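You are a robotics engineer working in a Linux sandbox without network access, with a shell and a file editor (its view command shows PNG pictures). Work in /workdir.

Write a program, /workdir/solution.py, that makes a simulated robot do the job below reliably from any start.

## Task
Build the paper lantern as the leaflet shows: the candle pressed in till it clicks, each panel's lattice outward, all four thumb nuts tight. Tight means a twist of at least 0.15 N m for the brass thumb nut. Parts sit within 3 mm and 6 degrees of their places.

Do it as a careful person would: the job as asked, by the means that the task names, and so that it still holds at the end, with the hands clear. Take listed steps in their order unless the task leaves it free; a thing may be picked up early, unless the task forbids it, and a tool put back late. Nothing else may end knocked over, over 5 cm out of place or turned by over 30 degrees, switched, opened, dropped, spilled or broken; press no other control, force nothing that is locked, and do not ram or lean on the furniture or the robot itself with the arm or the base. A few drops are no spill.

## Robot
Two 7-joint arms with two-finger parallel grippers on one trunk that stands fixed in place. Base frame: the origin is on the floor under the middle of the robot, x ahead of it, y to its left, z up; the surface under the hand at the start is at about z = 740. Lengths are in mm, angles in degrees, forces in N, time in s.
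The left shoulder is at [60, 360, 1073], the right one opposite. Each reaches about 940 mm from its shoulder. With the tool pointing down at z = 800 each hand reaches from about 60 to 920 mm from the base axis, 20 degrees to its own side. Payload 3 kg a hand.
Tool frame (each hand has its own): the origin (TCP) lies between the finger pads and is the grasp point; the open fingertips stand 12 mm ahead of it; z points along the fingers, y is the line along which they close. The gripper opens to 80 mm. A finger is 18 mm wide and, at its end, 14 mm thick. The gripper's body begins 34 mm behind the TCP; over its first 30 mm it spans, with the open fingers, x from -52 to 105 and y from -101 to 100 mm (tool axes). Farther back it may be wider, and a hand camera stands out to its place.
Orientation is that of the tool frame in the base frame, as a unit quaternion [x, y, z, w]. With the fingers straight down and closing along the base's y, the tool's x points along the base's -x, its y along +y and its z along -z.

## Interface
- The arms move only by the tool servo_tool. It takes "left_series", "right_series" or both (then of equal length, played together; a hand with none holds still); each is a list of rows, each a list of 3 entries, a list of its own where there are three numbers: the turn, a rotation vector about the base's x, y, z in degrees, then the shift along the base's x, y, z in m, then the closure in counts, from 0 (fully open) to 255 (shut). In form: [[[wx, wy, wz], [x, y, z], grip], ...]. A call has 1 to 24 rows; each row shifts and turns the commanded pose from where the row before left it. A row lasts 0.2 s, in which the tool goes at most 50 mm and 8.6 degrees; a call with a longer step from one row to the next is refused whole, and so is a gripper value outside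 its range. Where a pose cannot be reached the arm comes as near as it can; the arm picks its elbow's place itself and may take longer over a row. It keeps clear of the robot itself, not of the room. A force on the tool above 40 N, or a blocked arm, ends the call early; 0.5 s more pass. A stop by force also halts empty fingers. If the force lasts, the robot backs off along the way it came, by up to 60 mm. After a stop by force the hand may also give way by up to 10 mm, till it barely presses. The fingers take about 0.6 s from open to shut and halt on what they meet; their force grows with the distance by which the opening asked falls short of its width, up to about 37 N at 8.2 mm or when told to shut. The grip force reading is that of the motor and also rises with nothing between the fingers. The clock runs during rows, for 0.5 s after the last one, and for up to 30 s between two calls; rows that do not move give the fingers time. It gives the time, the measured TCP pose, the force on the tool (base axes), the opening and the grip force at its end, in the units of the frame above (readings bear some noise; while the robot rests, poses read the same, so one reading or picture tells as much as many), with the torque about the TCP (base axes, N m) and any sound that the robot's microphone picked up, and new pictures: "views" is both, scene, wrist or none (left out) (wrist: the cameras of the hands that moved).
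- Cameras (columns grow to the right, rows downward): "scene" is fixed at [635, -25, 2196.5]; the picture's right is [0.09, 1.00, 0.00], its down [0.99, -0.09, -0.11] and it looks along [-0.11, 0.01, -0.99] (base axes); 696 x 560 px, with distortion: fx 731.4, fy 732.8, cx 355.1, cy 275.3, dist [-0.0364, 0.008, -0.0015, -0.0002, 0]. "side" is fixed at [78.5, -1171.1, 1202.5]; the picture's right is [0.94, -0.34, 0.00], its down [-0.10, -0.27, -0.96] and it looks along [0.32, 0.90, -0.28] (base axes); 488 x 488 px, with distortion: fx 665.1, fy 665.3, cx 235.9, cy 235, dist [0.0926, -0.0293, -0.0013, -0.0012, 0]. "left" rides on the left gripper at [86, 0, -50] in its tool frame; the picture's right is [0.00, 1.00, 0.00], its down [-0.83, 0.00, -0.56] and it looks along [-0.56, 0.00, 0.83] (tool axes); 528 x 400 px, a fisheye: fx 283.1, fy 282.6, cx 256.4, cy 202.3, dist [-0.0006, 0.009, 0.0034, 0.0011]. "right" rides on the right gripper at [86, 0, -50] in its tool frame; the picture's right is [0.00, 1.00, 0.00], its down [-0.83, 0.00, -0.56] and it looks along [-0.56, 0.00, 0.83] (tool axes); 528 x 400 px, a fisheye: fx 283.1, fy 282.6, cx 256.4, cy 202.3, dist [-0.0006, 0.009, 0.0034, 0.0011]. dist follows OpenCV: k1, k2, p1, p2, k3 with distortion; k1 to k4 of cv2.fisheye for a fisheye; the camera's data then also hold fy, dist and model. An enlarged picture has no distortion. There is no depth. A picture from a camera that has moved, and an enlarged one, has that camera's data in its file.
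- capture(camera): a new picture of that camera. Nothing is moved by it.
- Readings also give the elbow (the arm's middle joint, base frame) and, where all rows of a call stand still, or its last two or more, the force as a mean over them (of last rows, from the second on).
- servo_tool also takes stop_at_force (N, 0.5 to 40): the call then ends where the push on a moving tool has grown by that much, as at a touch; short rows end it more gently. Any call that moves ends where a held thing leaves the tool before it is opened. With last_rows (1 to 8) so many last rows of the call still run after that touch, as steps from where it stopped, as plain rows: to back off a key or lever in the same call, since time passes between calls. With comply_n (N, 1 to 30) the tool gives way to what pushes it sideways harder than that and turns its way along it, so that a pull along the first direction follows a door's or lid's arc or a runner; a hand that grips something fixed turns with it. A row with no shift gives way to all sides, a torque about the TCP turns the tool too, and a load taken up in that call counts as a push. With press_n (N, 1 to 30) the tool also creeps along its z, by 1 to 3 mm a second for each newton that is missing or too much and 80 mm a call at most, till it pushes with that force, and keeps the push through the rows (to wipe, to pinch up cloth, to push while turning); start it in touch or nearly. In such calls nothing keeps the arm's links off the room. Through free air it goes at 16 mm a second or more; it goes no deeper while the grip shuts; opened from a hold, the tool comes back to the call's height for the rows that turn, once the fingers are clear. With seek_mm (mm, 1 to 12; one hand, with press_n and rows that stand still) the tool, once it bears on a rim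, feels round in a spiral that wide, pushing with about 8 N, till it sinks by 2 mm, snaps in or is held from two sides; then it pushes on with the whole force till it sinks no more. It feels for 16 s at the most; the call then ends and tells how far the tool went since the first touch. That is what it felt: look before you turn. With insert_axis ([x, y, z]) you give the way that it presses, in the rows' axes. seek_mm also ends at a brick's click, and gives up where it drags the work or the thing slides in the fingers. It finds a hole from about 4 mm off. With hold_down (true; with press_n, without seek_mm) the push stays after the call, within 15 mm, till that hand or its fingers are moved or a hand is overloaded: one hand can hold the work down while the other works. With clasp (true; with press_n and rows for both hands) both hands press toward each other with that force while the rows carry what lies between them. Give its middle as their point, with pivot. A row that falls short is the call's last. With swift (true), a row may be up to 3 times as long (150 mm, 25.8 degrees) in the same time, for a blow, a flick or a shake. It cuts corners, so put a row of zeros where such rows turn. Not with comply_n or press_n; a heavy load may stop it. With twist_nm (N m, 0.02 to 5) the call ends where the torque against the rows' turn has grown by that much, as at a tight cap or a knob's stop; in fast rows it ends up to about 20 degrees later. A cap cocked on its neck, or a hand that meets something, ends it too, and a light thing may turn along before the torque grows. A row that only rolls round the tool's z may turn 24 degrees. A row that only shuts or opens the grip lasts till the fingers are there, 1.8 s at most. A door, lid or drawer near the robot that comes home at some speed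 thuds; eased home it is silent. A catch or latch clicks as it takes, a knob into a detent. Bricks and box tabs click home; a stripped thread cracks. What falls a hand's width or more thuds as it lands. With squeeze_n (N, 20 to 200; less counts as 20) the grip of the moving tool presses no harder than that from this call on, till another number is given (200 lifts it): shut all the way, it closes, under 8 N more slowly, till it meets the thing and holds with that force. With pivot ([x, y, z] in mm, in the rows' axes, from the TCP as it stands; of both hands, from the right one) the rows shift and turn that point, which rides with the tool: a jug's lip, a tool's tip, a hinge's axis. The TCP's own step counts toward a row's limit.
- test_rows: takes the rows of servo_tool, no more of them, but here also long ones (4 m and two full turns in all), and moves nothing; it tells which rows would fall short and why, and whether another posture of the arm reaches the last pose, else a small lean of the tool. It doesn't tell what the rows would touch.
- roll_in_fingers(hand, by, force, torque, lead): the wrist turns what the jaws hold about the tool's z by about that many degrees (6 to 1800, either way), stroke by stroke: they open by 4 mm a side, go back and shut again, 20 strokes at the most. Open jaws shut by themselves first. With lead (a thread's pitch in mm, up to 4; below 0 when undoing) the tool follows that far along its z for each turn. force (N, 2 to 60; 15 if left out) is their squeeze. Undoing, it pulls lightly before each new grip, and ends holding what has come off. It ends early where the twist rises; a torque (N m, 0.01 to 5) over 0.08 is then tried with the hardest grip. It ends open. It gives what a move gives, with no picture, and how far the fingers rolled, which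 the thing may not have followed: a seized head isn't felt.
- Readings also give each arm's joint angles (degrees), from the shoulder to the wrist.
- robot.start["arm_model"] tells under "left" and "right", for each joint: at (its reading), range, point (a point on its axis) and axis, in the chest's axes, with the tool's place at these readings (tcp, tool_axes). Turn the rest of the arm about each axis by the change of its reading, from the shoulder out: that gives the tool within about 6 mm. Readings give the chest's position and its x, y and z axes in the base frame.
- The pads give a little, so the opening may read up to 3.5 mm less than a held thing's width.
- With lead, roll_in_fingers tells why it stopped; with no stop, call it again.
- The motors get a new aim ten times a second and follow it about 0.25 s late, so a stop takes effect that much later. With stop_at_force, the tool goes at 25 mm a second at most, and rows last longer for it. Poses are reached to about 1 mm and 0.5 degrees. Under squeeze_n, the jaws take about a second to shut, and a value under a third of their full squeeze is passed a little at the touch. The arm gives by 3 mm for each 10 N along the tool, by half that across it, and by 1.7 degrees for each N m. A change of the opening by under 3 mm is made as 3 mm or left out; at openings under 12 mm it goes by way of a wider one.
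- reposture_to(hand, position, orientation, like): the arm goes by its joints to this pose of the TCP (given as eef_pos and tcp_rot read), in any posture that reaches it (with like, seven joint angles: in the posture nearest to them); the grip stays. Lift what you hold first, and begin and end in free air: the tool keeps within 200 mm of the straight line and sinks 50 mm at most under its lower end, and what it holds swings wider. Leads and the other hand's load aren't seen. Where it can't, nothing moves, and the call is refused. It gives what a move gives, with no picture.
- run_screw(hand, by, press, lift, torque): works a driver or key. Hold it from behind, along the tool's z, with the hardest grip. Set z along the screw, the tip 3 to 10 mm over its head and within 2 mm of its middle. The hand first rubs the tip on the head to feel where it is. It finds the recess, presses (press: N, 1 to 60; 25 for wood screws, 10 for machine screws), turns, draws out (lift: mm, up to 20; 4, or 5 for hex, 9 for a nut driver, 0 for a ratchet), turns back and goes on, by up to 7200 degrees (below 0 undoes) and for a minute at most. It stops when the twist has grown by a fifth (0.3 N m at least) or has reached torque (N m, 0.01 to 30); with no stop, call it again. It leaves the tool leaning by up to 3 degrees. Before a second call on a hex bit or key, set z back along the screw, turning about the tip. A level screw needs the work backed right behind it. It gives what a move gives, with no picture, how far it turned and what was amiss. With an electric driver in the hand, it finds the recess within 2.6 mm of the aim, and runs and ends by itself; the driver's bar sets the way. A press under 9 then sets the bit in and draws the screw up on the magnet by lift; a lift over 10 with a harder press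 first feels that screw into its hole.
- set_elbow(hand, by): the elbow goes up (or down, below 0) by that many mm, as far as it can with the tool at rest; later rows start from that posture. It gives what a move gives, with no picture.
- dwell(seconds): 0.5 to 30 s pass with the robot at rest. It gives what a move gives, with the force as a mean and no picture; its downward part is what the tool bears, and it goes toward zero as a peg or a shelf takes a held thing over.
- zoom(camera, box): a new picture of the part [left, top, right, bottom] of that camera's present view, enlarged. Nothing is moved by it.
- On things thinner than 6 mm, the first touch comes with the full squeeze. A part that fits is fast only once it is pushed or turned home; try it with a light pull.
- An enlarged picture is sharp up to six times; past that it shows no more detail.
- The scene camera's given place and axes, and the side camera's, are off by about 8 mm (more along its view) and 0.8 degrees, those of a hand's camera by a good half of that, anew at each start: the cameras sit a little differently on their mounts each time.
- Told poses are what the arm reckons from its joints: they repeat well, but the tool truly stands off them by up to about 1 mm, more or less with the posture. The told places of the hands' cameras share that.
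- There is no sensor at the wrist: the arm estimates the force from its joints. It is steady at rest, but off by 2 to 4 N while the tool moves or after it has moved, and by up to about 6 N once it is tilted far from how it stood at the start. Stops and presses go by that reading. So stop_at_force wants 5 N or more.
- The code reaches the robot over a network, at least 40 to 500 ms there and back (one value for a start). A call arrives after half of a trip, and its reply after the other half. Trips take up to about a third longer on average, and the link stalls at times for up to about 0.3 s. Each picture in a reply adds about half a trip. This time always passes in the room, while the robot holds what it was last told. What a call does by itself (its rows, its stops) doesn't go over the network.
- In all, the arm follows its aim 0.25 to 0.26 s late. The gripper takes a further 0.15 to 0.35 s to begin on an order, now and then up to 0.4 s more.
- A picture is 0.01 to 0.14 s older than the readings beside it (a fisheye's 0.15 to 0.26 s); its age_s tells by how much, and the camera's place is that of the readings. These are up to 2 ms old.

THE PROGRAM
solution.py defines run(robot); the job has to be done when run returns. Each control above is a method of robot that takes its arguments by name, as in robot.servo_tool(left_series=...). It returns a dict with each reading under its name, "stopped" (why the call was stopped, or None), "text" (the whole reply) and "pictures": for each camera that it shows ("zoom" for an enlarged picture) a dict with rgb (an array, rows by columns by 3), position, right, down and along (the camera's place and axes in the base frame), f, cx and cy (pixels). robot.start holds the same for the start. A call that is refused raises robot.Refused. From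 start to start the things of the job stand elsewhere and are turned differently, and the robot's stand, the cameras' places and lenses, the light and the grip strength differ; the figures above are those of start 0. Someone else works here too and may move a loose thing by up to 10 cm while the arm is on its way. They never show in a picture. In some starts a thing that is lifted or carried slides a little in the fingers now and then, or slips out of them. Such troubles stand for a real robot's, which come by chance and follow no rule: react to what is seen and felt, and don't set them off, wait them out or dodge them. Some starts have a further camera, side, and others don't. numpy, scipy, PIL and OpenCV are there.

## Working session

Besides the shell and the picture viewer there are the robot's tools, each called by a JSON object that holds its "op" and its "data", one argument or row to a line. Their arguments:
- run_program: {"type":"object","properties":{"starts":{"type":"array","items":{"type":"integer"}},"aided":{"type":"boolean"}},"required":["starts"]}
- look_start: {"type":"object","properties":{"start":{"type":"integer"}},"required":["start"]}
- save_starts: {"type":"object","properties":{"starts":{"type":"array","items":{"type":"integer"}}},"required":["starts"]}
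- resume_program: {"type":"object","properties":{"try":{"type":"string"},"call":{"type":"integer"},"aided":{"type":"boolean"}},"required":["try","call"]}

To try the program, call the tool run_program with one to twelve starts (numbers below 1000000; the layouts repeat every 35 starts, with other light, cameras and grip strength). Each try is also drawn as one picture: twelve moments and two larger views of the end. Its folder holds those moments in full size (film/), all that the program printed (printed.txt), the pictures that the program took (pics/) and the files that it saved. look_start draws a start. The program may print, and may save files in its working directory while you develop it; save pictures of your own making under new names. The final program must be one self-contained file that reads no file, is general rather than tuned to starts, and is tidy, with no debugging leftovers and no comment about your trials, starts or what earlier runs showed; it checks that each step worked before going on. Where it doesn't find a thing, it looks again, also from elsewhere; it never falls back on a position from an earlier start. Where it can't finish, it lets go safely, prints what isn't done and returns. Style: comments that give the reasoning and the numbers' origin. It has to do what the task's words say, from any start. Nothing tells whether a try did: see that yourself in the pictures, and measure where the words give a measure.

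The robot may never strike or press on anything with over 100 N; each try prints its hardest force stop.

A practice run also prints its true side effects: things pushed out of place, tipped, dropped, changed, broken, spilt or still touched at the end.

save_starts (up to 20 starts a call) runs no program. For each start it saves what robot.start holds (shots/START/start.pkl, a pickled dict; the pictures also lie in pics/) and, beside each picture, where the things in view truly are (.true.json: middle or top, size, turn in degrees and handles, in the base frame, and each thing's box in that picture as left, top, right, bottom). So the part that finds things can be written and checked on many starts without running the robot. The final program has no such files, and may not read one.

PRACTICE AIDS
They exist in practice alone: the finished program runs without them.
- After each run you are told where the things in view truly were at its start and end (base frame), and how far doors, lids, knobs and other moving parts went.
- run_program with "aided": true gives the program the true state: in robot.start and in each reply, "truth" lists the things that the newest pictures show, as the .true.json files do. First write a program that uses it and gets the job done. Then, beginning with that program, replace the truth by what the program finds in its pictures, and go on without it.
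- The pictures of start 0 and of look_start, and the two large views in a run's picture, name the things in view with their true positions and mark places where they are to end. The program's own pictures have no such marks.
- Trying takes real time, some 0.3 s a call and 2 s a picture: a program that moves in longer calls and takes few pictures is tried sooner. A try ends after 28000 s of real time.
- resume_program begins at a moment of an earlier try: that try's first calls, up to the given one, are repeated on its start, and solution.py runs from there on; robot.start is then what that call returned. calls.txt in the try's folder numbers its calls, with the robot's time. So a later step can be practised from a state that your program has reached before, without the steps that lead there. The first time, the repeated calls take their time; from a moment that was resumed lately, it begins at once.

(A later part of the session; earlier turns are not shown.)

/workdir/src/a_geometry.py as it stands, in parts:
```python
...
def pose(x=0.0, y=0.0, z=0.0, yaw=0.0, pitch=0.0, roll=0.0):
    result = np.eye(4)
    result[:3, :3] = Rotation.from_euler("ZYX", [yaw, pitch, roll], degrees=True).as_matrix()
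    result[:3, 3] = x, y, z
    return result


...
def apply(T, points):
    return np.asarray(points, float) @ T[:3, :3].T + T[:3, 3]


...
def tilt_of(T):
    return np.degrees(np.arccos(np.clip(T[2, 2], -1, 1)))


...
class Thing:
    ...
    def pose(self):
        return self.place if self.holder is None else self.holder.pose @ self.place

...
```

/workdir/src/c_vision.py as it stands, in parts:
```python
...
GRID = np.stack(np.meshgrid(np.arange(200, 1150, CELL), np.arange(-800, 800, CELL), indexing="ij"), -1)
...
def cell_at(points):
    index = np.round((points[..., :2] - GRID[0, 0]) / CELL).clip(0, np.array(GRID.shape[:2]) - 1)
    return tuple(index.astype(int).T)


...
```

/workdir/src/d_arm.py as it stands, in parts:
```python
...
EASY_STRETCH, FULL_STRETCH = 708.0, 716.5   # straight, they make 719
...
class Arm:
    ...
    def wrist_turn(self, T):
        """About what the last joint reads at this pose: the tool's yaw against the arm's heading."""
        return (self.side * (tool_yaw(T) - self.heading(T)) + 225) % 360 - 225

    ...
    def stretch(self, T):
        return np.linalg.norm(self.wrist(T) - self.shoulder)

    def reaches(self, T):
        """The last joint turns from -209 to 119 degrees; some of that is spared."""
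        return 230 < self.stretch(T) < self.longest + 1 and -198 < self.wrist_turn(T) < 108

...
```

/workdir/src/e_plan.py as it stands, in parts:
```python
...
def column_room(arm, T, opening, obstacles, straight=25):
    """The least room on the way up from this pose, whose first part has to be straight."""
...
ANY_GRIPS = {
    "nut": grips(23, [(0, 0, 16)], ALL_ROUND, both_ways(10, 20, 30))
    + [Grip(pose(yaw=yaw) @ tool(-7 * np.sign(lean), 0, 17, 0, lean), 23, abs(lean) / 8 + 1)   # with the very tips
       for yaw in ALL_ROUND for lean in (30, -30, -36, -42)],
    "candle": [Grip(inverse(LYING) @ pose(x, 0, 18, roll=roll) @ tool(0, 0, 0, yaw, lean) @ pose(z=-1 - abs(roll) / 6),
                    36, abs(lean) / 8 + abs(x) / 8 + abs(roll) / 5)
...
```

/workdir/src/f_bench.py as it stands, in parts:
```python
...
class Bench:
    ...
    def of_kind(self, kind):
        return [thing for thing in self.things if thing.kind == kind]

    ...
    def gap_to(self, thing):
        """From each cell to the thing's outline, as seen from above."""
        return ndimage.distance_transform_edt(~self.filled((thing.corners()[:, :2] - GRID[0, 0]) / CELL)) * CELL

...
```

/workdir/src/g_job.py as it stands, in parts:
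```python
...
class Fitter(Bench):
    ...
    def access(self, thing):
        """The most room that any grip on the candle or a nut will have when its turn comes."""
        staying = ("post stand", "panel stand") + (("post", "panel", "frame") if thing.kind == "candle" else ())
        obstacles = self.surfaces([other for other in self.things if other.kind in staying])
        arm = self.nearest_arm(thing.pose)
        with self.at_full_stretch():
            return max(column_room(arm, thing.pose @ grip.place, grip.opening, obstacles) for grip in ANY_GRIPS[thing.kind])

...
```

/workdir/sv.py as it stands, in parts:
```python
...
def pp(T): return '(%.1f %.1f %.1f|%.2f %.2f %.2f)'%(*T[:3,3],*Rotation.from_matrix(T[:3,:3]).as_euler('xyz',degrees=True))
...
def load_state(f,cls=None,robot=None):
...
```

View /workdir/m.png

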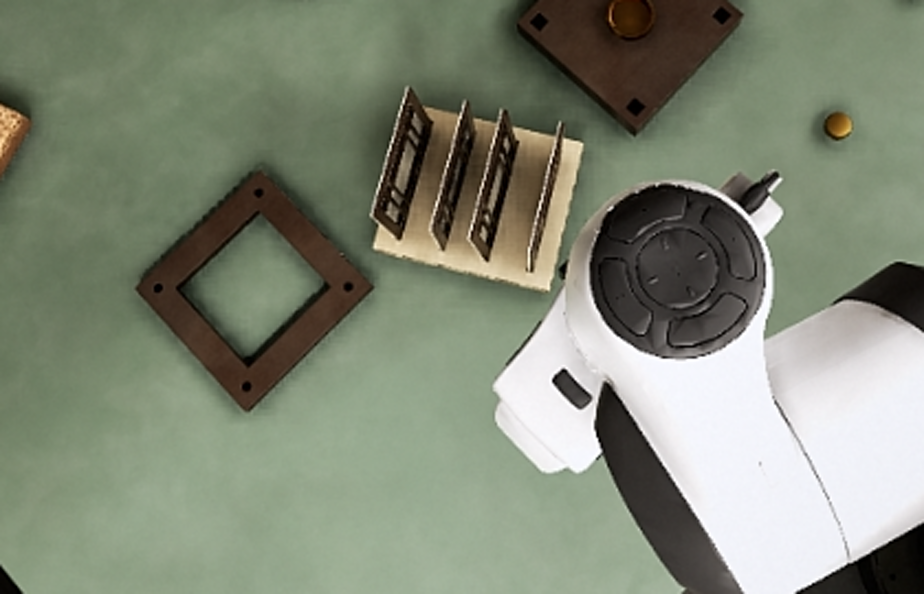

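```bash
cd /workdir; cat > t_x.py <<'E'
from sv import *
b=load_state('runs/034_start25/step107.pkl')
for t in b.things: print(t.kind,pp(t.pose))
c,=b.of_kind('candle'); a=b.arms[0]; a.longest=FULL_STRETCH
print('access',b.access(c)); a.longest=FULL_STRETCH
R=[]
for g in ANY_GRIPS['candle']:
    T=c.pose@g.place
    if not a.reaches(T): continue
    rs={}
    for k in ('post','post stand','panel','panel stand','base','nut'):
        P=np.concatenate([apply(t.pose,s.surface) for t in b.of_kind(k) for s in t.solids]); rs[k]=round(column_room(a,T,g.opening,P),1)
    rs['cl']=round(column_room(a,T,g.opening,b.clutter),1)
    R.append((sum(v==0 for v in rs.values()),-min(rs.values()),g.width,round(tilt_of(pose(pitch=180)@T)),round(a.wrist_turn(T)),round(a.stretch(T)),rs))
for r in sorted(R,key=lambda r:r[:2])[:14]: print(r)
import cv2
im=np.zeros((*GRID.shape[:2],3),np.uint8); im[b.table]=(60,90,60); im[cell_at(b.clutter)]=(0,0,255)
for t in b.things: im[b.gap_to(t)==0]=(255,255,255) if t.kind in('candle','post','panel','nut') else (100,160,200)
cv2.imwrite('m.png',cv2.resize(im,None,fx=3,fy=3,interpolation=0))
E
python3 t_x.py 2>&1 | sed 's/np.float64//g'
```

```text
<sys>:0: UserWarning: Gimbal lock detected. Setting third angle to zero since it is not possible to uniquely determine all angles.
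base (456.5 85.1 740.0|0.00 0.00 -34.96)
post stand (818.5 -250.3 740.0|0.00 0.00 10.63)
post (794.6 -285.3 768.0|0.01 0.02 -83.47)
post (853.5 -274.0 768.0|-0.01 -0.05 10.00)
post (842.3 -214.5 768.0|0.01 0.03 11.69)
post (783.9 -226.0 768.0|-0.18 -0.04 10.71)
panel stand (696.0 185.3 740.0|0.00 0.00 -58.67)
panel (644.6 153.7 748.0|1.31 0.00 -58.17)
panel (678.9 175.0 748.0|-1.34 0.00 -58.45)
panel (712.7 195.7 748.0|1.19 0.00 -59.18)
panel (747.0 216.8 748.0|-1.22 0.00 -58.44)
frame (781.0 382.7 740.0|0.00 0.00 0.29)
candle (813.5 -107.5 758.0|-12.56 90.00 0.00)
nut (509.9 -94.2 740.0|0.00 0.00 -7.88)
nut (660.8 -382.9 740.0|0.00 0.00 8.22)
nut (544.0 -256.4 740.0|0.00 0.00 2.28)
nut (786.2 -362.6 740.0|0.00 0.00 -7.83)
access 0.0
(np.int64(1), -0.0, 36, 15, 6, 697, {'post': 0.0, 'post stand': (17.5), 'panel': (122.0), 'panel stand': (142.8), 'base': (215.4), 'nut': (147.1), 'cl': (54.6)})
(np.int64(1), -0.0, 36, 30, 6, 667, {'post': 0.0, 'post stand': (9.0), 'panel': (125.5), 'panel stand': (138.2), 'base': (156.4), 'nut': (120.4), 'cl': (68.0)})
(np.int64(1), -0.0, 36, 15, -174, 697, {'post': 0.0, 'post stand': (17.5), 'panel': (122.0), 'panel stand': (142.8), 'base': (215.4), 'nut': (147.1), 'cl': (20.5)})
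(np.int64(1), -0.0, 36, 30, -174, 667, {'post': 0.0, 'post stand': (9.0), 'panel': (125.5), 'panel stand': (138.2), 'base': (156.4), 'nut': (120.4), 'cl': (46.0)})
(np.int64(1), -0.0, 36, 42, -174, 655, {'post': 0.0, 'post stand': (3.0), 'panel': (136.1), 'panel stand': (132.5), 'base': (121.2), 'nut': (74.2), 'cl': (66.2)})
(np.int64(1), -0.0, 36, 15, 6, 680, {'post': 0.0, 'post stand': (17.5), 'panel': (124.9), 'panel stand': (137.4), 'base': (213.7), 'nut': (140.5), 'cl': (71.3)})
(np.int64(1), -0.0, 36, 30, 6, 650, {'post': 0.0, 'post stand': (9.3), 'panel': (132.6), 'panel stand': (132.8), 'base': (147.2), 'nut': (110.3), 'cl': (84.8)})
(np.int64(1), -0.0, 36, 15, -174, 680, {'post': 0.0, 'post stand': (17.5), 'panel': (124.9), 'panel stand': (137.4), 'base': (213.7), 'nut': (140.5), 'cl': (34.2)})
(np.int64(1), -0.0, 36, 30, -174, 650, {'post': 0.0, 'post stand': (9.3), 'panel': (132.6), 'panel stand': (132.8), 'base': (147.2), 'nut': (110.3), 'cl': (62.3)})
(np.int64(1), -0.0, 36, 42, -174, 640, {'post': 0.0, 'post stand': (1.6), 'panel': (133.9), 'panel stand': (127.2), 'base': (111.1), 'nut': (62.8), 'cl': (82.7)})
(np.int64(1), -0.0, 36, 15, 6, 714, {'post': 0.0, 'post stand': (17.5), 'panel': (120.8), 'panel stand': (148.1), 'base': (212.4), 'nut': (155.1), 'cl': (38.2)})
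(np.int64(1), -0.0, 36, 30, 6, 683, {'post': 0.0, 'post stand': (9.3), 'panel': (119.9), 'panel stand': (143.6), 'base': (165.7), 'nut': (125.8), 'cl': (51.3)})
(np.int64(1), -0.0, 36, 15, -174, 714, {'post': 0.0, 'post stand': (17.5), 'panel': (120.8), 'panel stand': (148.1), 'base': (212.4), 'nut': (155.1), 'cl': (8.2)})
(np.int64(1), -0.0, 36, 30, -174, 683, {'post': 0.0, 'post stand': (9.3), 'panel': (119.9), 'panel stand': (143.6), 'base': (165.7), 'nut': (125.8), 'cl': (30.4)})
```

View /workdir/m.png

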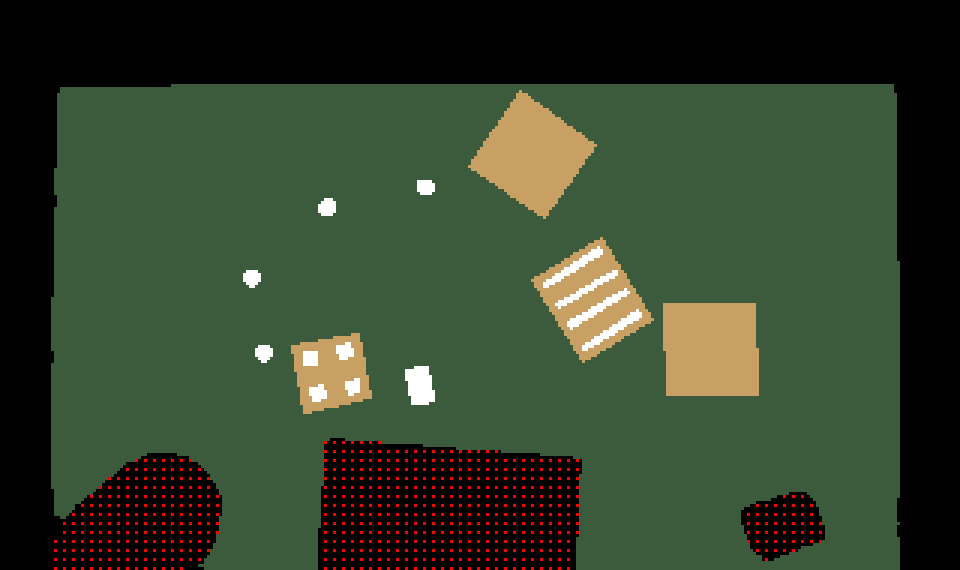

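```bash
cd /workdir && ls && wc -l src/* && cp -r src src_ctx7 && cat build.py ed.py && cat src/a_geometry.py
```

```text
build.py
cam.py
dev.py
devlayer.py
e1.py
e10.py
e11.py
e12.py
e13.py
e2.py
e3.py
e4.py
e5.py
e6.py
e7.py
e8.py
e9.py
ed.py
exp.py
explib.py
lib0.py
m.png
mont.py
o1.txt
pics
runs
shots
solution.py
src
src_ctx5
start0
sv.py
t1.py
t_d2.py
t_dbg.py
t_fing.py
t_fing2.py
t_lay.py
t_plan.py
t_reach.py
t_srch.py
t_survey.py
t_sv.py
t_x.py
truth.py
tw.py
view
x_resume.py
x_survey.py
   216 src/a_geometry.py
   145 src/b_camera.py
   276 src/c_vision.py
   203 src/d_arm.py
   168 src/e_plan.py
   267 src/f_bench.py
   454 src/g_job.py
   267 src/h_lantern.py
  1996 total
import sys
from dev import source
s=source()
if len(sys.argv)>1: s+='\n\n'+open('devlayer.py').read()
if len(sys.argv)>2: s+='\n\n'+open(sys.argv[2]).read()
open('solution.py','w').write(s)
def sub(f,a,b,n=1):
    import glob
    f=glob.glob(f'/workdir/src/{f}*.py')[0] if len(f)==1 else f
    s=open(f).read(); assert s.count(a)>=1,(f,a); assert n==0 or s.count(a)==1,('twice',f,a); open(f,'w').write(s.replace(a,b))
def cut(f,start,end,new):
    "replace from start up to (not incl.) end"
    import glob
    f=glob.glob(f'/workdir/src/{f}*.py')[0] if len(f)==1 else f
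    s=open(f).read(); assert s.count(start)==1,(f,start,s.count(start)); i=s.index(start); j=len(s) if end is None else s.index(end,i+1)
    open(f,'w').write(s[:i]+new+s[j:])
"""Builds the paper lantern: candle, four posts, four panels, top frame, four thumb nuts.

The program keeps a model of every part (a few convex solids each). The hand cameras find the
parts by matching that model to their pictures, first coarsely by colour, then by edges. The same
model serves to choose grips that the arm can reach and that keep the hand off everything else.
Lengths are in mm, angles in degrees, forces in N; a pose is a 4 x 4 matrix.
"""
from contextlib import contextmanager

import cv2
import numpy as np
from scipy import ndimage
from scipy.spatial.distance import cdist
from scipy.spatial.transform import Rotation

# ---------------------------------------------------------------------------------------------
# Poses
# ---------------------------------------------------------------------------------------------


def pose(x=0.0, y=0.0, z=0.0, yaw=0.0, pitch=0.0, roll=0.0):
    result = np.eye(4)
    result[:3, :3] = Rotation.from_euler("ZYX", [yaw, pitch, roll], degrees=True).as_matrix()
    result[:3, 3] = x, y, z
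    return result


def inverse(T):
    return np.linalg.inv(T)


def apply(T, points):
    return np.asarray(points, float) @ T[:3, :3].T + T[:3, 3]


def raised(T, height):
    return pose(z=height) @ T


def turned(T, yaw):
    """About the vertical through its own origin."""
    return pose(*T[:3, 3], yaw) @ pose(*-T[:3, 3]) @ T


def yaw_of(T):
    return np.degrees(np.arctan2(T[1, 0], T[0, 0]))


def tilt_of(T):
    return np.degrees(np.arccos(np.clip(T[2, 2], -1, 1)))


def turn_between(start, end):
    """The rotation vector (degrees, base axes) that turns one pose into the other."""
    return Rotation.from_matrix(end[:3, :3] @ start[:3, :3].T).as_rotvec(degrees=True)


def distance(a, b):
    """Between two poses, as seen from above."""
    return np.linalg.norm(a[:2, 3] - b[:2, 3])


def unit(vectors):
    return vectors / np.maximum(np.linalg.norm(vectors, axis=-1, keepdims=True), 1e-9)


def tool(x, y, z, yaw=0.0, lean=0.0):
    """The tool pointing down. At yaw 0 its camera is on the robot's side; a positive lean points
    the fingers away from the camera's side, which lowers the camera."""
    return pose(x, y, z, yaw) @ pose(pitch=180 - lean)


def tool_yaw(T):
    return np.degrees(np.arctan2(-T[0, 1], T[1, 1]))


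# ---------------------------------------------------------------------------------------------
# The parts, as measured in enlarged pictures
# ---------------------------------------------------------------------------------------------

TABLE = 740.0
GREEN, DARK, WOOD, PALE, BRASS, WHITE, BLACK, HAND = range(8)


class Solid:
    """An upright convex prism of one material."""

    def __init__(self, material, outline, bottom, top, spacing=2.5):
        self.material = material
        outline = np.asarray(outline, float)
        count = len(outline)
        low = np.c_[outline, np.full(count, bottom)]
        high = np.c_[outline, np.full(count, top)]
        sides = np.roll(low, -1, axis=0) - low
        self.corners = np.r_[low, high]
        self.normals = np.r_[unit(np.cross(sides, [0, 0, 1])), [[0, 0, -1], [0, 0, 1]]]
        self.offsets = np.r_[(self.normals[:count] * low).sum(1), -bottom, top]
        edges = zip(np.r_[low, high, low], np.r_[low + sides, high + sides, high])
        points, tangents = [], []
        for a, b in edges:
            length = np.linalg.norm(b - a)
            samples = int(np.clip(length / spacing, 4 if count == 4 else 1, 30))
            if length > 0.9:
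                points.append(a + np.outer((np.arange(samples) + 0.5) / samples, b - a))
                tangents.append(np.tile((b - a) / length, (samples, 1)))
        self.edge_points = np.concatenate(points) if points else np.empty((0, 3))
        self.edge_tangents = np.concatenate(tangents) if points else np.empty((0, 3))
        # What the hand has to keep off: the edges, and rings across the top.
        rim = self.edge_points[self.edge_points[:, 2] == top][::4]
        self.surface = np.concatenate([self.edge_points[::2], self.corners]
                                      + [rim + share * (high.mean(0) - rim) for share in (0.25, 0.5, 0.75)])


def box(material, x, y, z):
    """Each of x, y, z is a range, or a width around zero."""
    (x0, x1), (y0, y1), (z0, z1) = [(-r / 2, r / 2) if np.isscalar(r) else sorted(r) for r in (x, y, z)]
    return Solid(material, [(x0, y0), (x1, y0), (x1, y1), (x0, y1)], z0, z1)


def drum(material, diameter, z, x=0.0, y=0.0, spacing=2.5):
    count = int(np.clip(diameter * 1.5, 10, 32))
    angles = np.arange(count) * 2 * np.pi / count
    radius = diameter / (1 + np.cos(np.pi / count))
    return Solid(material, np.c_[x + radius * np.cos(angles), y + radius * np.sin(angles)], *z, spacing)


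PITCH = 60.0          # the posts stand this far from the lantern's middle, both ways
BASE_TOP = 30.0
CUP_RIM = 41.0
CANDLE_LENGTH = 55.0
POST_LENGTH = 130.0   # from the shoulder to the top of the wood
TENON = 18.0
STUD_TOP = 152.0      # over the post's shoulder
PANEL_HEIGHT = 129.0
FRAME_THICKNESS = 14.0
NUT_HEIGHT = 17.0
CORNERS = [(-1, -1), (1, -1), (1, 1), (-1, 1)]

# A part's origin is the middle of the face that it stands on; a post's is at its shoulder.
# A post's grooves face its +x and +y, a panel's lattice its -y, a candle's wick its +z.
SHAPES = {
    "base": [box(DARK, 150, 150, (0, BASE_TOP)), drum(BRASS, 44.5, (BASE_TOP, CUP_RIM))]
    + [box(BLACK, (53.5 * i, 66.5 * i), (53.5 * j, 66.5 * j), (29.9, 30.01)) for i, j in CORNERS],
    "candle": [drum(WHITE, 36, (2, CANDLE_LENGTH - 2)), drum(WHITE, 33, (0, CANDLE_LENGTH))],
    "post": [box(WOOD, 20, 20, (0, POST_LENGTH)), box(WOOD, 12, 12, (3 - TENON, 0)),
             drum(BRASS, 6, (POST_LENGTH, STUD_TOP - 1.5)), drum(BRASS, 3.6, (POST_LENGTH, STUD_TOP))],
    "stud": [drum(BRASS, 6, (POST_LENGTH, STUD_TOP - 1.5), spacing=0.7)],
    "panel": [box(DARK, 109, (-2.25, 1.25), (0, PANEL_HEIGHT)), box(WHITE, 109, (1.25, 2.25), (0, PANEL_HEIGHT))],
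    "frame": [box(DARK, 150, (49 * i, 75 * i), (0, FRAME_THICKNESS)) for i in (-1, 1)]
    + [box(DARK, (49 * i, 75 * i), 98, (0, FRAME_THICKNESS)) for i in (-1, 1)]
    + [drum(BLACK, 8, (13.9, 14.01), PITCH * i, PITCH * j) for i, j in CORNERS],
    "nut": [drum(BRASS, 24.2, (5, NUT_HEIGHT - 1.5)), drum(BRASS, 22, (4, NUT_HEIGHT)), drum(BRASS, 16, (0, 4))],
    "post stand": [box(PALE, 110, 110, (0, 28))],
    "panel stand": [box(PALE, 135, 160, (0, 26))],
}


class Thing:
    """A part at a pose. One that sits in another (its holder) moves with that one; its home is
    the middle of its play there."""

    def __init__(self, kind, place, holder=None, solids=None):
        self.kind, self.place, self.home, self.holder = kind, place, place, holder
        self.solids = SHAPES[kind] if solids is None else solids
        self.edge_points = np.concatenate([np.empty((0, 3))] + [solid.edge_points for solid in self.solids])
        self.edge_tangents = np.concatenate([np.empty((0, 3))] + [solid.edge_tangents for solid in self.solids])

    @property
    def pose(self):
        return self.place if self.holder is None else self.holder.pose @ self.place

    @pose.setter
    def pose(self, T):
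        self.place = T if self.holder is None else inverse(self.holder.pose) @ T

    def hand_to(self, holder):
        T = self.pose
        self.holder = holder
        self.pose = T

    def settle(self):
        """Onto the table, or home in its holder, so that the errors of many fits don't add up."""
        self.place = self.home if self.holder else raised(self.place, TABLE - self.corners()[:, 2].min())

    def turn_round(self, yaw):
        self.place, self.home = self.place @ pose(yaw=yaw), self.home @ pose(yaw=yaw)

    def sits_in(self, other):
        return self.holder is not None and (self.holder is other or self.holder.sits_in(other))

    def middle(self):
        corners = self.corners()
        return (corners.min(0) + corners.max(0)) / 2

    def corners(self):
        return apply(self.pose, np.concatenate([solid.corners for solid in self.solids]))


def cast(origin, directions, things):
    """The material that each ray meets first (the table if nothing else), and how far off."""
    reach = np.full(len(directions), np.inf)
    material = np.full(len(directions), GREEN)
    for thing in things:
        back = inverse(thing.pose)
        start, rays = apply(back, origin), directions @ back[:3, :3].T
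        for solid in thing.solids:
            middle = solid.corners.mean(0) - start
            radius = np.linalg.norm(solid.corners - start - middle, axis=1).max()
            near = np.flatnonzero(middle @ middle - (rays @ middle) ** 2 < radius ** 2)
            slope = rays[near] @ solid.normals.T
            steps = (solid.offsets - solid.normals @ start) / np.where(np.abs(slope) < 1e-9, 1e-9, slope)
            enter = np.where(slope < 0, steps, -np.inf).max(1)
            leave = np.where(slope >= 0, steps, np.inf).min(1)
            hit = (enter < leave) & (enter > 0) & (enter < reach[near])
            reach[near[hit]], material[near[hit]] = enter[hit], solid.material
    return material, reach
```

```bash
cd /workdir && cat src/b_camera.py src/c_vision.py
```

```text
# ---------------------------------------------------------------------------------------------
# Pictures
# ---------------------------------------------------------------------------------------------

# The hand camera on its mount as it is told (columns: right, down, along, place in the tool frame).
MOUNT = pose(86.3, 0, -50, yaw=90, roll=-34.22)

# Pictures are scaled so that the table has this colour. Each material then has a typical
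# log(R/G), log(G/B) and log(G/table's G); the first two rise in shade. Per material: the three
# means, the slopes of the first two against the third, and the three spreads.
TABLE_COLOUR = np.array([120.0, 145.0, 115.0])
COLOURS = np.array([
    [-0.18, 0.22, -0.10, 0.00, -0.03, 0.030, 0.06, 0.45],   # GREEN
    [0.26, 0.30, -1.10, -0.12, -0.13, 0.085, 0.09, 0.60],   # DARK
    [0.29, 0.48, -0.50, -0.17, -0.25, 0.055, 0.08, 0.45],   # WOOD
    [0.07, 0.32, 0.10, -0.09, -0.17, 0.040, 0.06, 0.40],    # PALE
    [0.42, 1.30, -1.00, -0.10, 0.00, 0.200, 0.42, 0.65],    # BRASS
    [-0.03, 0.10, 0.45, -0.03, -0.20, 0.040, 0.07, 0.30],   # WHITE
    [0.00, 0.10, -2.30, 0.00, 0.00, 0.150, 0.18, 0.65],     # BLACK
], np.float32)


def likelihoods(rgb):
    """How well each colour suits each material; the last entry stands for anything else."""
    red, green, blue = np.moveaxis(np.log(rgb + 4), -1, 0)[..., None]
    shade = green - np.log(np.float32(TABLE_COLOUR[1])) - COLOURS[:, 2]
    misfit = (((red - green - COLOURS[:, 0] - COLOURS[:, 3] * shade) / COLOURS[:, 5]) ** 2
              + ((green - blue - COLOURS[:, 1] - COLOURS[:, 4] * shade) / COLOURS[:, 6]) ** 2
              + (shade / COLOURS[:, 7]) ** 2)
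    density = (1 + misfit / 8) ** -5.5 / COLOURS[:, 5:].prod(1)
    return np.concatenate([density, np.full_like(red, 0.3)], -1)


def told_pose(picture):
    T = np.eye(4)
    T[:3, :3] = Rotation.from_matrix(np.c_[picture["right"], picture["down"], picture["along"]]).as_matrix()
    T[:3, 3] = picture["position"]
    return T


def colour_balance(picture):
    """The gains that give the table its colour, from a wide picture that it fills for the most part."""
    rgb = picture["rgb"][40:280, 100:-100].reshape(-1, 3).astype(float) + 1
    greenish = (rgb[:, 1] > 1.01 * rgb[:, 0]) & (rgb[:, 1] > 1.12 * rgb[:, 2])
    return TABLE_COLOUR / np.median(rgb[greenish] if greenish.mean() > 0.1 else rgb, axis=0)


class Lens:
    """Maps points in the camera's axes to pixels (of the fisheye, or of an enlargement)."""

    def __init__(self, picture):
        self.focal = np.array([picture["f"], picture.get("fy", picture["f"])])
        self.middle = np.array([picture["cx"], picture["cy"]])
        self.size = np.array(picture["rgb"].shape[1::-1])
        self.fisheye = picture["dist"] if picture.get("model") == "fisheye" else None

    def project(self, points):
        radius = np.maximum(np.hypot(points[..., 0], points[..., 1]), 1e-9)
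        angle = np.arctan2(radius, points[..., 2])
        if self.fisheye is None:
            spread = np.tan(np.minimum(angle, 1.5))
        else:
            spread = angle * np.polyval([*self.fisheye[::-1], 1], angle ** 2)
        return self.middle + self.focal * points[..., :2] * (spread / radius)[..., None]


class View:
    """A hand camera's picture with its colour cast taken out, and where the camera was."""

    def __init__(self, picture, mount, balance, screens):
        self.lens = Lens(picture)
        self.tool = told_pose(picture) @ inverse(MOUNT)
        self.mount = mount
        self.rgb = (picture["rgb"] * balance).astype(np.float32)
        self.screens = [Thing("hand", self.tool, solids=screens)]   # the hand hides things too
        self._materials = None

    @property
    def camera(self):
        return self.tool @ self.mount.pose

    @property
    def materials(self):
        """For each pixel, the chance that it shows each material."""
        if self._materials is None:
            odds = likelihoods(cv2.GaussianBlur(self.rgb, (0, 0), 0.7))
            self._materials = odds / odds.sum(-1, keepdims=True)
        return self._materials

    def project(self, points):
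        return self.lens.project(apply(inverse(self.camera), points))

    def shows(self, pixels):
        inside = ((pixels >= 1) & (pixels <= self.lens.size - 2)).all(-1)
        if self.lens.fisheye is not None:   # the fisheye's corners are black
            inside &= np.linalg.norm((pixels - self.lens.middle) / self.lens.focal, axis=-1) < 1.05
        return inside

    def colours(self, pixels):
        """Pixels come as rows by columns by 2."""
        grid = pixels.astype(np.float32)
        return cv2.remap(self.rgb, grid[..., 0], grid[..., 1], cv2.INTER_LINEAR, borderMode=cv2.BORDER_REPLICATE)

    def cast(self, points, things):
        origin = self.camera[:3, 3]
        return cast(origin, unit(points - origin), [*things, *self.screens])

    def uncovered(self, things):
        """The pixels that neither the hand nor one of these things takes up."""
        free = np.ones(self.rgb.shape[:2], np.uint8)
        for thing in [*things, *self.screens]:
            for solid in thing.solids:
                points = apply(inverse(self.camera) @ thing.pose, np.r_[solid.corners, solid.edge_points])
                points = points[points[:, 2] > 0.2 * np.linalg.norm(points, axis=1)]
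                if len(points) > 2:
                    cv2.fillConvexPoly(free, cv2.convexHull(np.round(self.lens.project(points)).astype(np.int32)), 0)
        return free > 0

    def look_up(self, points, uncovered):
        """The pixel (row, column) of each point, and whether the picture tells anything there."""
        pixels = self.project(points)
        columns, rows = np.moveaxis(np.clip(np.round(pixels), 0, self.lens.size - 1).astype(int), -1, 0)
        return rows, columns, self.shows(pixels) & uncovered[rows, columns]


def hand_solids(opening):
    """A cover for what the camera sees of its own hand."""
    solids = [box(HAND, 60, 210, (-100, -29))]
    for side in (-1, 1):
        inner = side * opening / 2
        solids += [box(HAND, 18.4, (inner, inner + side * 14.5), (-7, 11)),
                   box(HAND, 23, (inner + side * 7, inner + side * 28), (-34, -5))]
    return solids


def fingertips(T, opening):
    """The black pads and the white ends of the fingers behind them. Only the edges around the
    faces toward the camera are plain enough to measure."""
    tips = Thing("fingertips", T, solids=[
        box(material, 18, side * (opening / 2 + np.array(depths)), (-5, 10.35))
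        for side in (-1, 1) for material, depths in ((BLACK, (0.3, 9.6)), (WHITE, (9.6, 13.9)))])
    x, y, z = tips.edge_points.T
    plain = (x > 8.9) & (np.abs(y) > opening / 2 + 2) & (np.abs(y) < opening / 2 + 13) & (z > -4)
    tips.edge_points, tips.edge_tangents = tips.edge_points[plain], tips.edge_tangents[plain]
    return tips
# ---------------------------------------------------------------------------------------------
# Finding things by their colours
# ---------------------------------------------------------------------------------------------

CELL = 5.0
GRID = np.stack(np.meshgrid(np.arange(200, 1150, CELL), np.arange(-800, 800, CELL), indexing="ij"), -1)


def grid_at(height):
    return np.concatenate([GRID, np.full((*GRID.shape[:2], 1), height)], -1)


def cell_at(points):
    index = np.round((points[..., :2] - GRID[0, 0]) / CELL).clip(0, np.array(GRID.shape[:2]) - 1)
    return tuple(index.astype(int).T)


def material_map(views, things, material, height):
    """For each cell of the table: the views' summed chances of that material at that height,
    and how many views show the cell past the known things."""
    total, count = np.zeros(GRID.shape[:2]), np.zeros(GRID.shape[:2])
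    for view in views:
        rows, columns, shown = view.look_up(grid_at(height), view.uncovered(things))
        total += view.materials[rows, columns, material] * shown
        count += shown
    return total, count


def appearance(view, group):
    """Sample points of the group as this view would see it, and of the table right around it:
    their places, materials and weights. Small patches weigh more than their area."""
    origin = view.camera[:3, 3]
    corners = np.concatenate([thing.corners() for thing in group])
    shadow = origin + (corners - origin) * ((origin[2] - TABLE) / np.maximum(origin[2] - corners[:, 2:], 20))
    askew = pose(yaw=yaw_of(group[0].pose) + 17)   # so that no row of samples runs along an edge
    shadow = apply(inverse(askew), shadow)
    low, high = shadow.min(0) - 10, shadow.max(0) + 10
    step = np.sqrt(np.prod((high - low)[:2]) / 900)
    x, y = np.meshgrid(np.arange(low[0], high[0], step), np.arange(low[1], high[1], step))
    spots = apply(askew, np.c_[x.ravel(), y.ravel(), np.full(x.size, TABLE)])
    rays = unit(spots - origin)
    material, reach = cast(origin, rays, group)
    hit = np.isfinite(reach)
    used = ndimage.binary_dilation(hit.reshape(x.shape), iterations=max(2, int(7 / step))).ravel()
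    spots[hit] = origin + rays[hit] * reach[hit, None]
    weights = np.bincount(material[used])[material[used]] ** -0.5
    return spots[used], material[used], weights / weights.sum()


def match(views, masks, group, shifts):
    """How well the group, shifted over the table by each of these, suits the views: 0 to 1."""
    total, seen = 0.05, 0.15   # a place that no view shows scores a third
    for view, uncovered in zip(views, masks):
        points, material, weights = appearance(view, group)
        rows, columns, shown = view.look_up(points + shifts[:, None], uncovered)
        total = total + (view.materials[rows, columns, material] * shown) @ weights
        seen = seen + shown @ weights
    return total / seen


def settle_on(views, masks, group, radius, symmetry):
    """Moves the group to its best match within that radius, in ever finer steps; gives the score."""
    thing = group[0]
    turns = np.arange(-symmetry / 2, symmetry / 2, 15.0) if symmetry else [0]
    for step in (radius / 4, radius / 10, min(radius / 24, 1.5)):
        span = np.arange(-4, 5) * step if step > radius / 5 else np.arange(-2, 3) * step
        shifts = np.array([(x, y, 0) for x in span for y in span])
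        middle, start, best = pose(*thing.corners().mean(0)), thing.pose, (-1, None)
        for turn in turns:
            thing.pose = middle @ pose(yaw=turn) @ inverse(middle) @ start
            scores = match(views, masks, group, shifts)
            if scores.max() > best[0]:
                best = scores.max(), pose(*shifts[scores.argmax()]) @ thing.pose
        thing.pose = best[1]
        if symmetry:
            turns = np.arange(-2, 3) * (turns[1] - turns[0]) / 3
    return best[0]


# Per kind: the material that gives it away and that material's height over the table, the size
# of the patch, and the turn after which the thing looks the same (0: any).
CLUES = {
    "post stand": (PALE, 28, 100, 90), "panel stand": (PALE, 26, 130, 180), "base": (DARK, 30, 130, 90),
    "frame": (DARK, 14, 150, 90), "candle": (WHITE, 25, 35, 180), "nut": (BRASS, 13, 20, 0),
    "post": (WOOD, 15, 50, 180), "panel": (WHITE, 4, 100, 180),
}


def search(views, group, others, where):
    """Moves the group to one place among these cells after another whose colours suit it, the most
    promising first. On a thing they suit to 0.45 or more, and on most others to less than 0.3."""
    thing = group[0]
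    material, height, size, symmetry = CLUES[thing.kind]
    total, count = material_map(views, others, material, TABLE + height)
    green, green_count = material_map(views, others, GREEN, TABLE)
    # A likely place has much of the material, and table all around it.
    green = (green + 0.07) / (green_count + 0.1)
    inner, outer = int(1.6 * size / CELL), int(1.6 * size / CELL) + 6
    ring = ((outer ** 2 * ndimage.uniform_filter(green, outer) - inner ** 2 * ndimage.uniform_filter(green, inner))
            / (outer ** 2 - inner ** 2)).clip(0)
    promise = ndimage.uniform_filter(total / (count + 0.1), int(size / CELL)) * ring ** 2 * where
    masks = [view.uncovered(others) for view in views]
    start, middle = thing.pose, thing.corners().mean(0)
    for _ in range(8):
        if promise.max() < 0.02:
            return
        spot = GRID[np.unravel_index(promise.argmax(), promise.shape)]
        promise[np.linalg.norm(GRID - spot, axis=-1) < 0.6 * size] = 0
        thing.pose = pose(*(spot - middle[:2])) @ start
        score = settle_on(views, masks, group, 0.45 * size, symmetry)
        score *= (np.sqrt(ring) * where)[cell_at(thing.middle())]
        promise[np.linalg.norm(GRID - thing.middle()[:2], axis=-1) < 0.5 * size] = 0
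        if score > 0.3:
            yield score


# ---------------------------------------------------------------------------------------------
# Measuring things by their edges
# ---------------------------------------------------------------------------------------------

PROFILE = np.arange(-15, 16)


def find_edges(view, points, tangents, things, span):
    """For the model's edge points that this view shows between two materials: their indices,
    their directions across the edge in the picture, pixels per mm, and where the picture has
    such an edge within span mm (with a weight, 0 where it has none)."""
    origin = view.camera[:3, 3]
    index = np.flatnonzero(view.shows(view.project(points)))
    across = np.cross(tangents[index], unit(points[index] - origin))
    slanted = np.linalg.norm(across, axis=1) > 0.15
    index, across = index[slanted], unit(across[slanted])
    first, first_reach = view.cast(points[index] - 0.04 * across, things)
    second, second_reach = view.cast(points[index] + 0.04 * across, things)
    nearest = np.minimum(first_reach, second_reach) - np.linalg.norm(points[index] - origin, axis=1)
    usable = (first != second) & (first != HAND) & (second != HAND) & (np.abs(nearest) < 4.0)
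    index, across, first, second = index[usable], across[usable], first[usable], second[usable]
    if not len(index):
        return None
    pixels = view.project(points[index])
    along = unit(view.project(points[index] + 0.5 * tangents[index]) - pixels)
    normal = view.project(points[index] + across) - pixels
    normal -= along * (normal * along).sum(1, keepdims=True)
    scale = np.linalg.norm(normal, axis=1)
    normal = unit(normal)
    step = np.maximum(span * scale / 12, 0.8)
    line = pixels[:, None] + normal[:, None] * (step[:, None] * PROFILE)[..., None]
    colours = np.mean([view.colours(line + k * along[:, None]) for k in (-2, -1, 0, 1, 2)], axis=0)
    # An edge is a peak of the colour's change, with the first material before it and the second after.
    change = np.linalg.norm(colours[:, 2:] - colours[:, :-2], axis=2)
    odds = np.log(likelihoods(colours) + 0.3)
    rows = np.arange(len(index))
    verdict = odds[rows, :, first] - odds[rows, :, second]
    plausible = np.clip((verdict[:, :-6] - verdict[:, 6:]) / 3 - 0.2, 0, 1)
    before, peak, after = change[:, 1:-3], change[:, 2:-2], change[:, 3:-1]
    offsets = step[:, None] * PROFILE[3:-3]
    nearness = np.exp(-0.5 * (offsets / np.maximum(0.7 * span * scale, 1.5)[:, None]) ** 2)
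    merit = np.sqrt(peak) * plausible * nearness * (peak >= before) * (peak > after) * (peak > 5)
    merit *= view.shows(line[:, :-6]) & view.shows(line[:, 6:])
    best = merit.argmax(1)
    before, peak, after = before[rows, best], peak[rows, best], after[rows, best]
    found = offsets[rows, best] + step * 0.5 * (after - before) / np.maximum(2 * peak - before - after, 1e-3)
    weight = (merit[rows, best] > 0.3) * plausible[rows, best] * np.minimum(peak / 20, 1)
    return index, normal, scale, pixels + normal * (found * (weight > 0))[:, None], weight


def fit(views, unknowns, things, span, parts=None):
    """Moves things till their edges lie on those in the views; gives each part's share that do.

    unknowns: for each thing to move, how far it may be off along and about the axes of its own
    frame, or of a pose given as a third entry. things: all that may hide them or lie behind them.
    parts: the things whose edges count, if not the unknowns.
    """
    parts = parts or [unknown[0] for unknown in unknowns]
    things = list({id(thing): thing for thing in [*parts, *things]}.values())
    owner = np.concatenate([np.full(len(part.edge_points), k) for k, part in enumerate(parts)])
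    movers = [(thing, thing.place, inverse(thing.pose) @ about[0] if about else np.eye(4))
              for thing, _, *about in unknowns]
    freedom = np.concatenate([unknown[1] for unknown in unknowns]).astype(float)
    basis = np.diag(freedom)[freedom > 0]
    change = np.zeros(len(basis))

    def move(amounts):
        for (thing, start, about), (x, y, z, roll, pitch, yaw) in zip(movers, (amounts @ basis).reshape(-1, 6)):
            thing.place = start @ about @ pose(x, y, z, yaw, pitch, roll) @ inverse(about)
        return np.concatenate([apply(part.pose, part.edge_points) for part in parts])

    def misses(amounts):
        points = move(amounts)
        return np.concatenate([((view.project(points[index]) - target) * normal).sum(1) / scale
                               for view, (index, normal, scale, target, _) in seen])

    for span in np.geomspace(span, 0.5, max(2, int(np.log2(span) + 3))):
        points = move(change)
        tangents = np.concatenate([part.edge_tangents @ part.pose[:3, :3].T for part in parts])
        seen = [(view, find_edges(view, points, tangents, things, span)) for view in views]
        seen = [(view, edges) for view, edges in seen if edges is not None]
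        if not seen:
            return np.zeros(len(parts))
        index, scale, weight = (np.concatenate([edges[k] for _, edges in seen]) for k in (0, 2, 4))
        noise = np.hypot(0.1, 0.4 / scale)
        for _ in range(4):
            miss = misses(change)
            slope = np.stack([(misses(change + 0.01 * e) - miss) / 0.01 for e in np.eye(len(basis))], 1)
            trust = weight / noise ** 2 / (1 + (miss / np.hypot(1.5 * noise, span / 4)) ** 2) ** 2
            # Neighbouring samples err alike, so a part's count as no more than 40 for each view.
            trust *= np.minimum(1, 40 * len(seen) / np.bincount(owner[index])[owner[index]])
            change -= np.linalg.solve(slope.T @ (trust[:, None] * slope) + np.eye(len(basis)),
                                      slope.T @ (trust * miss) + change)
    agree = (weight > 0) & (np.abs(misses(change)) < 0.3 + 2.5 * noise)
    return np.bincount(owner[index], agree, len(parts)) / np.maximum(np.bincount(owner[index], None, len(parts)), 8)


# ---------------------------------------------------------------------------------------------
# Which way round a part is
# ---------------------------------------------------------------------------------------------


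def brightness(view, points, things):
    """The picture's log brightness at these points, nan where something hides them."""
    pixels = view.project(points)
    hidden = view.cast(points, things)[1] < np.linalg.norm(points - view.camera[:3, 3], axis=1) - 0.5
    return np.where(view.shows(pixels) & ~hidden, np.log(view.colours(pixels[None])[0].mean(1) + 4), np.nan)


def contrast(view, frame, marks, flank, things):
    """How much brighter (or darker, below 0) these marks are than both of what lies flank mm to
    either side of them, along the frame's y; for the marks that the view shows."""
    left, middle, right = (brightness(view, apply(frame, np.add(marks, [0, side * flank, 0])), things)
                           for side in (-1, 0, 1))
    contrasts = middle - np.clip(middle, np.minimum(left, right), np.maximum(left, right))
    return contrasts[np.isfinite(contrasts)]


def groove_turn(views, post, things):
    """The turn that brings the model's grooves onto the post's, or None if the views don't tell.
    A groove shows as a dark strip in a face and as a dark notch in the top; plain wood varies by
    a few percent. Of two opposite faces just one has a groove."""
    notch = [(x, y, POST_LENGTH) for x in (6.5, 7.5, 8.5) for y in (-1, 0, 1)]
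    strip = [(10, y, z) for z in range(30, 125, 10) for y in (-1, 1)]
    evidence = np.zeros(4)
    for side in range(4):
        for view in views:
            for marks in (notch, strip):
                contrasts = contrast(view, post.pose @ pose(yaw=90 * side), marks, 6.5, things)
                if len(contrasts) > 5:
                    evidence[side] += np.clip(np.median(np.abs(contrasts)) / 0.15 - 1, -1, 1)
    x, y = evidence[:2] - evidence[2:]
    return None if min(abs(x), abs(y)) < 0.6 else np.degrees(np.arctan2(np.sign(y), np.sign(x))) - 45


def wick_turn(views, candle, things):
    """0 if the lying candle's wick is where the model has it, 180 if at the other end, else None.
    It is a pale stub, 5 mm long, against the table."""
    evidence = np.zeros(2)
    for end, (face, outward) in enumerate(((CANDLE_LENGTH, 1), (0, -1))):
        for view in views:
            lines = [contrast(view, candle.pose, [(0, y, face + outward * z) for z in (2.5, 3, 3.5, 4)], 3, things)
                     for y in np.arange(-1.5, 1.6, 0.5)]
            evidence[end] = max([evidence[end]] + [np.median(line) for line in lines if len(line) > 1])
    return None if evidence.max() < 0.1 + 2 * evidence.min() else 180 * evidence.argmax()


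def lattice_turn(views, panel, things):
    """0 if the panel's lattice is where the model has it, 180 if on the other face, else None.
    The lattice has a border of dark wood; the paper covers the other face all over."""
    evidence = 0.0
    for side in (-1, 1):
        border = apply(panel.pose, [(x, 2.25 * side, PANEL_HEIGHT - 4) for x in range(-45, 46, 5)])
        for view in views:
            shown = np.isfinite(brightness(view, border, things))
            if shown.sum() > 8 and abs(unit(view.camera[:3, 3] - border[9]) @ panel.pose[:3, 1]) > 0.25:
                red, green, _ = np.median(view.colours(view.project(border[shown])[None])[0], axis=0) + 4
                # Paper in deep shade is dark too, but not reddish.
                evidence -= side * np.clip(min(np.log(110 / green) / 0.3, (np.log(red / green) - 0.1) / 0.08), -1, 1)
    return None if abs(evidence) < 0.6 else 180 * (evidence < 0)
```

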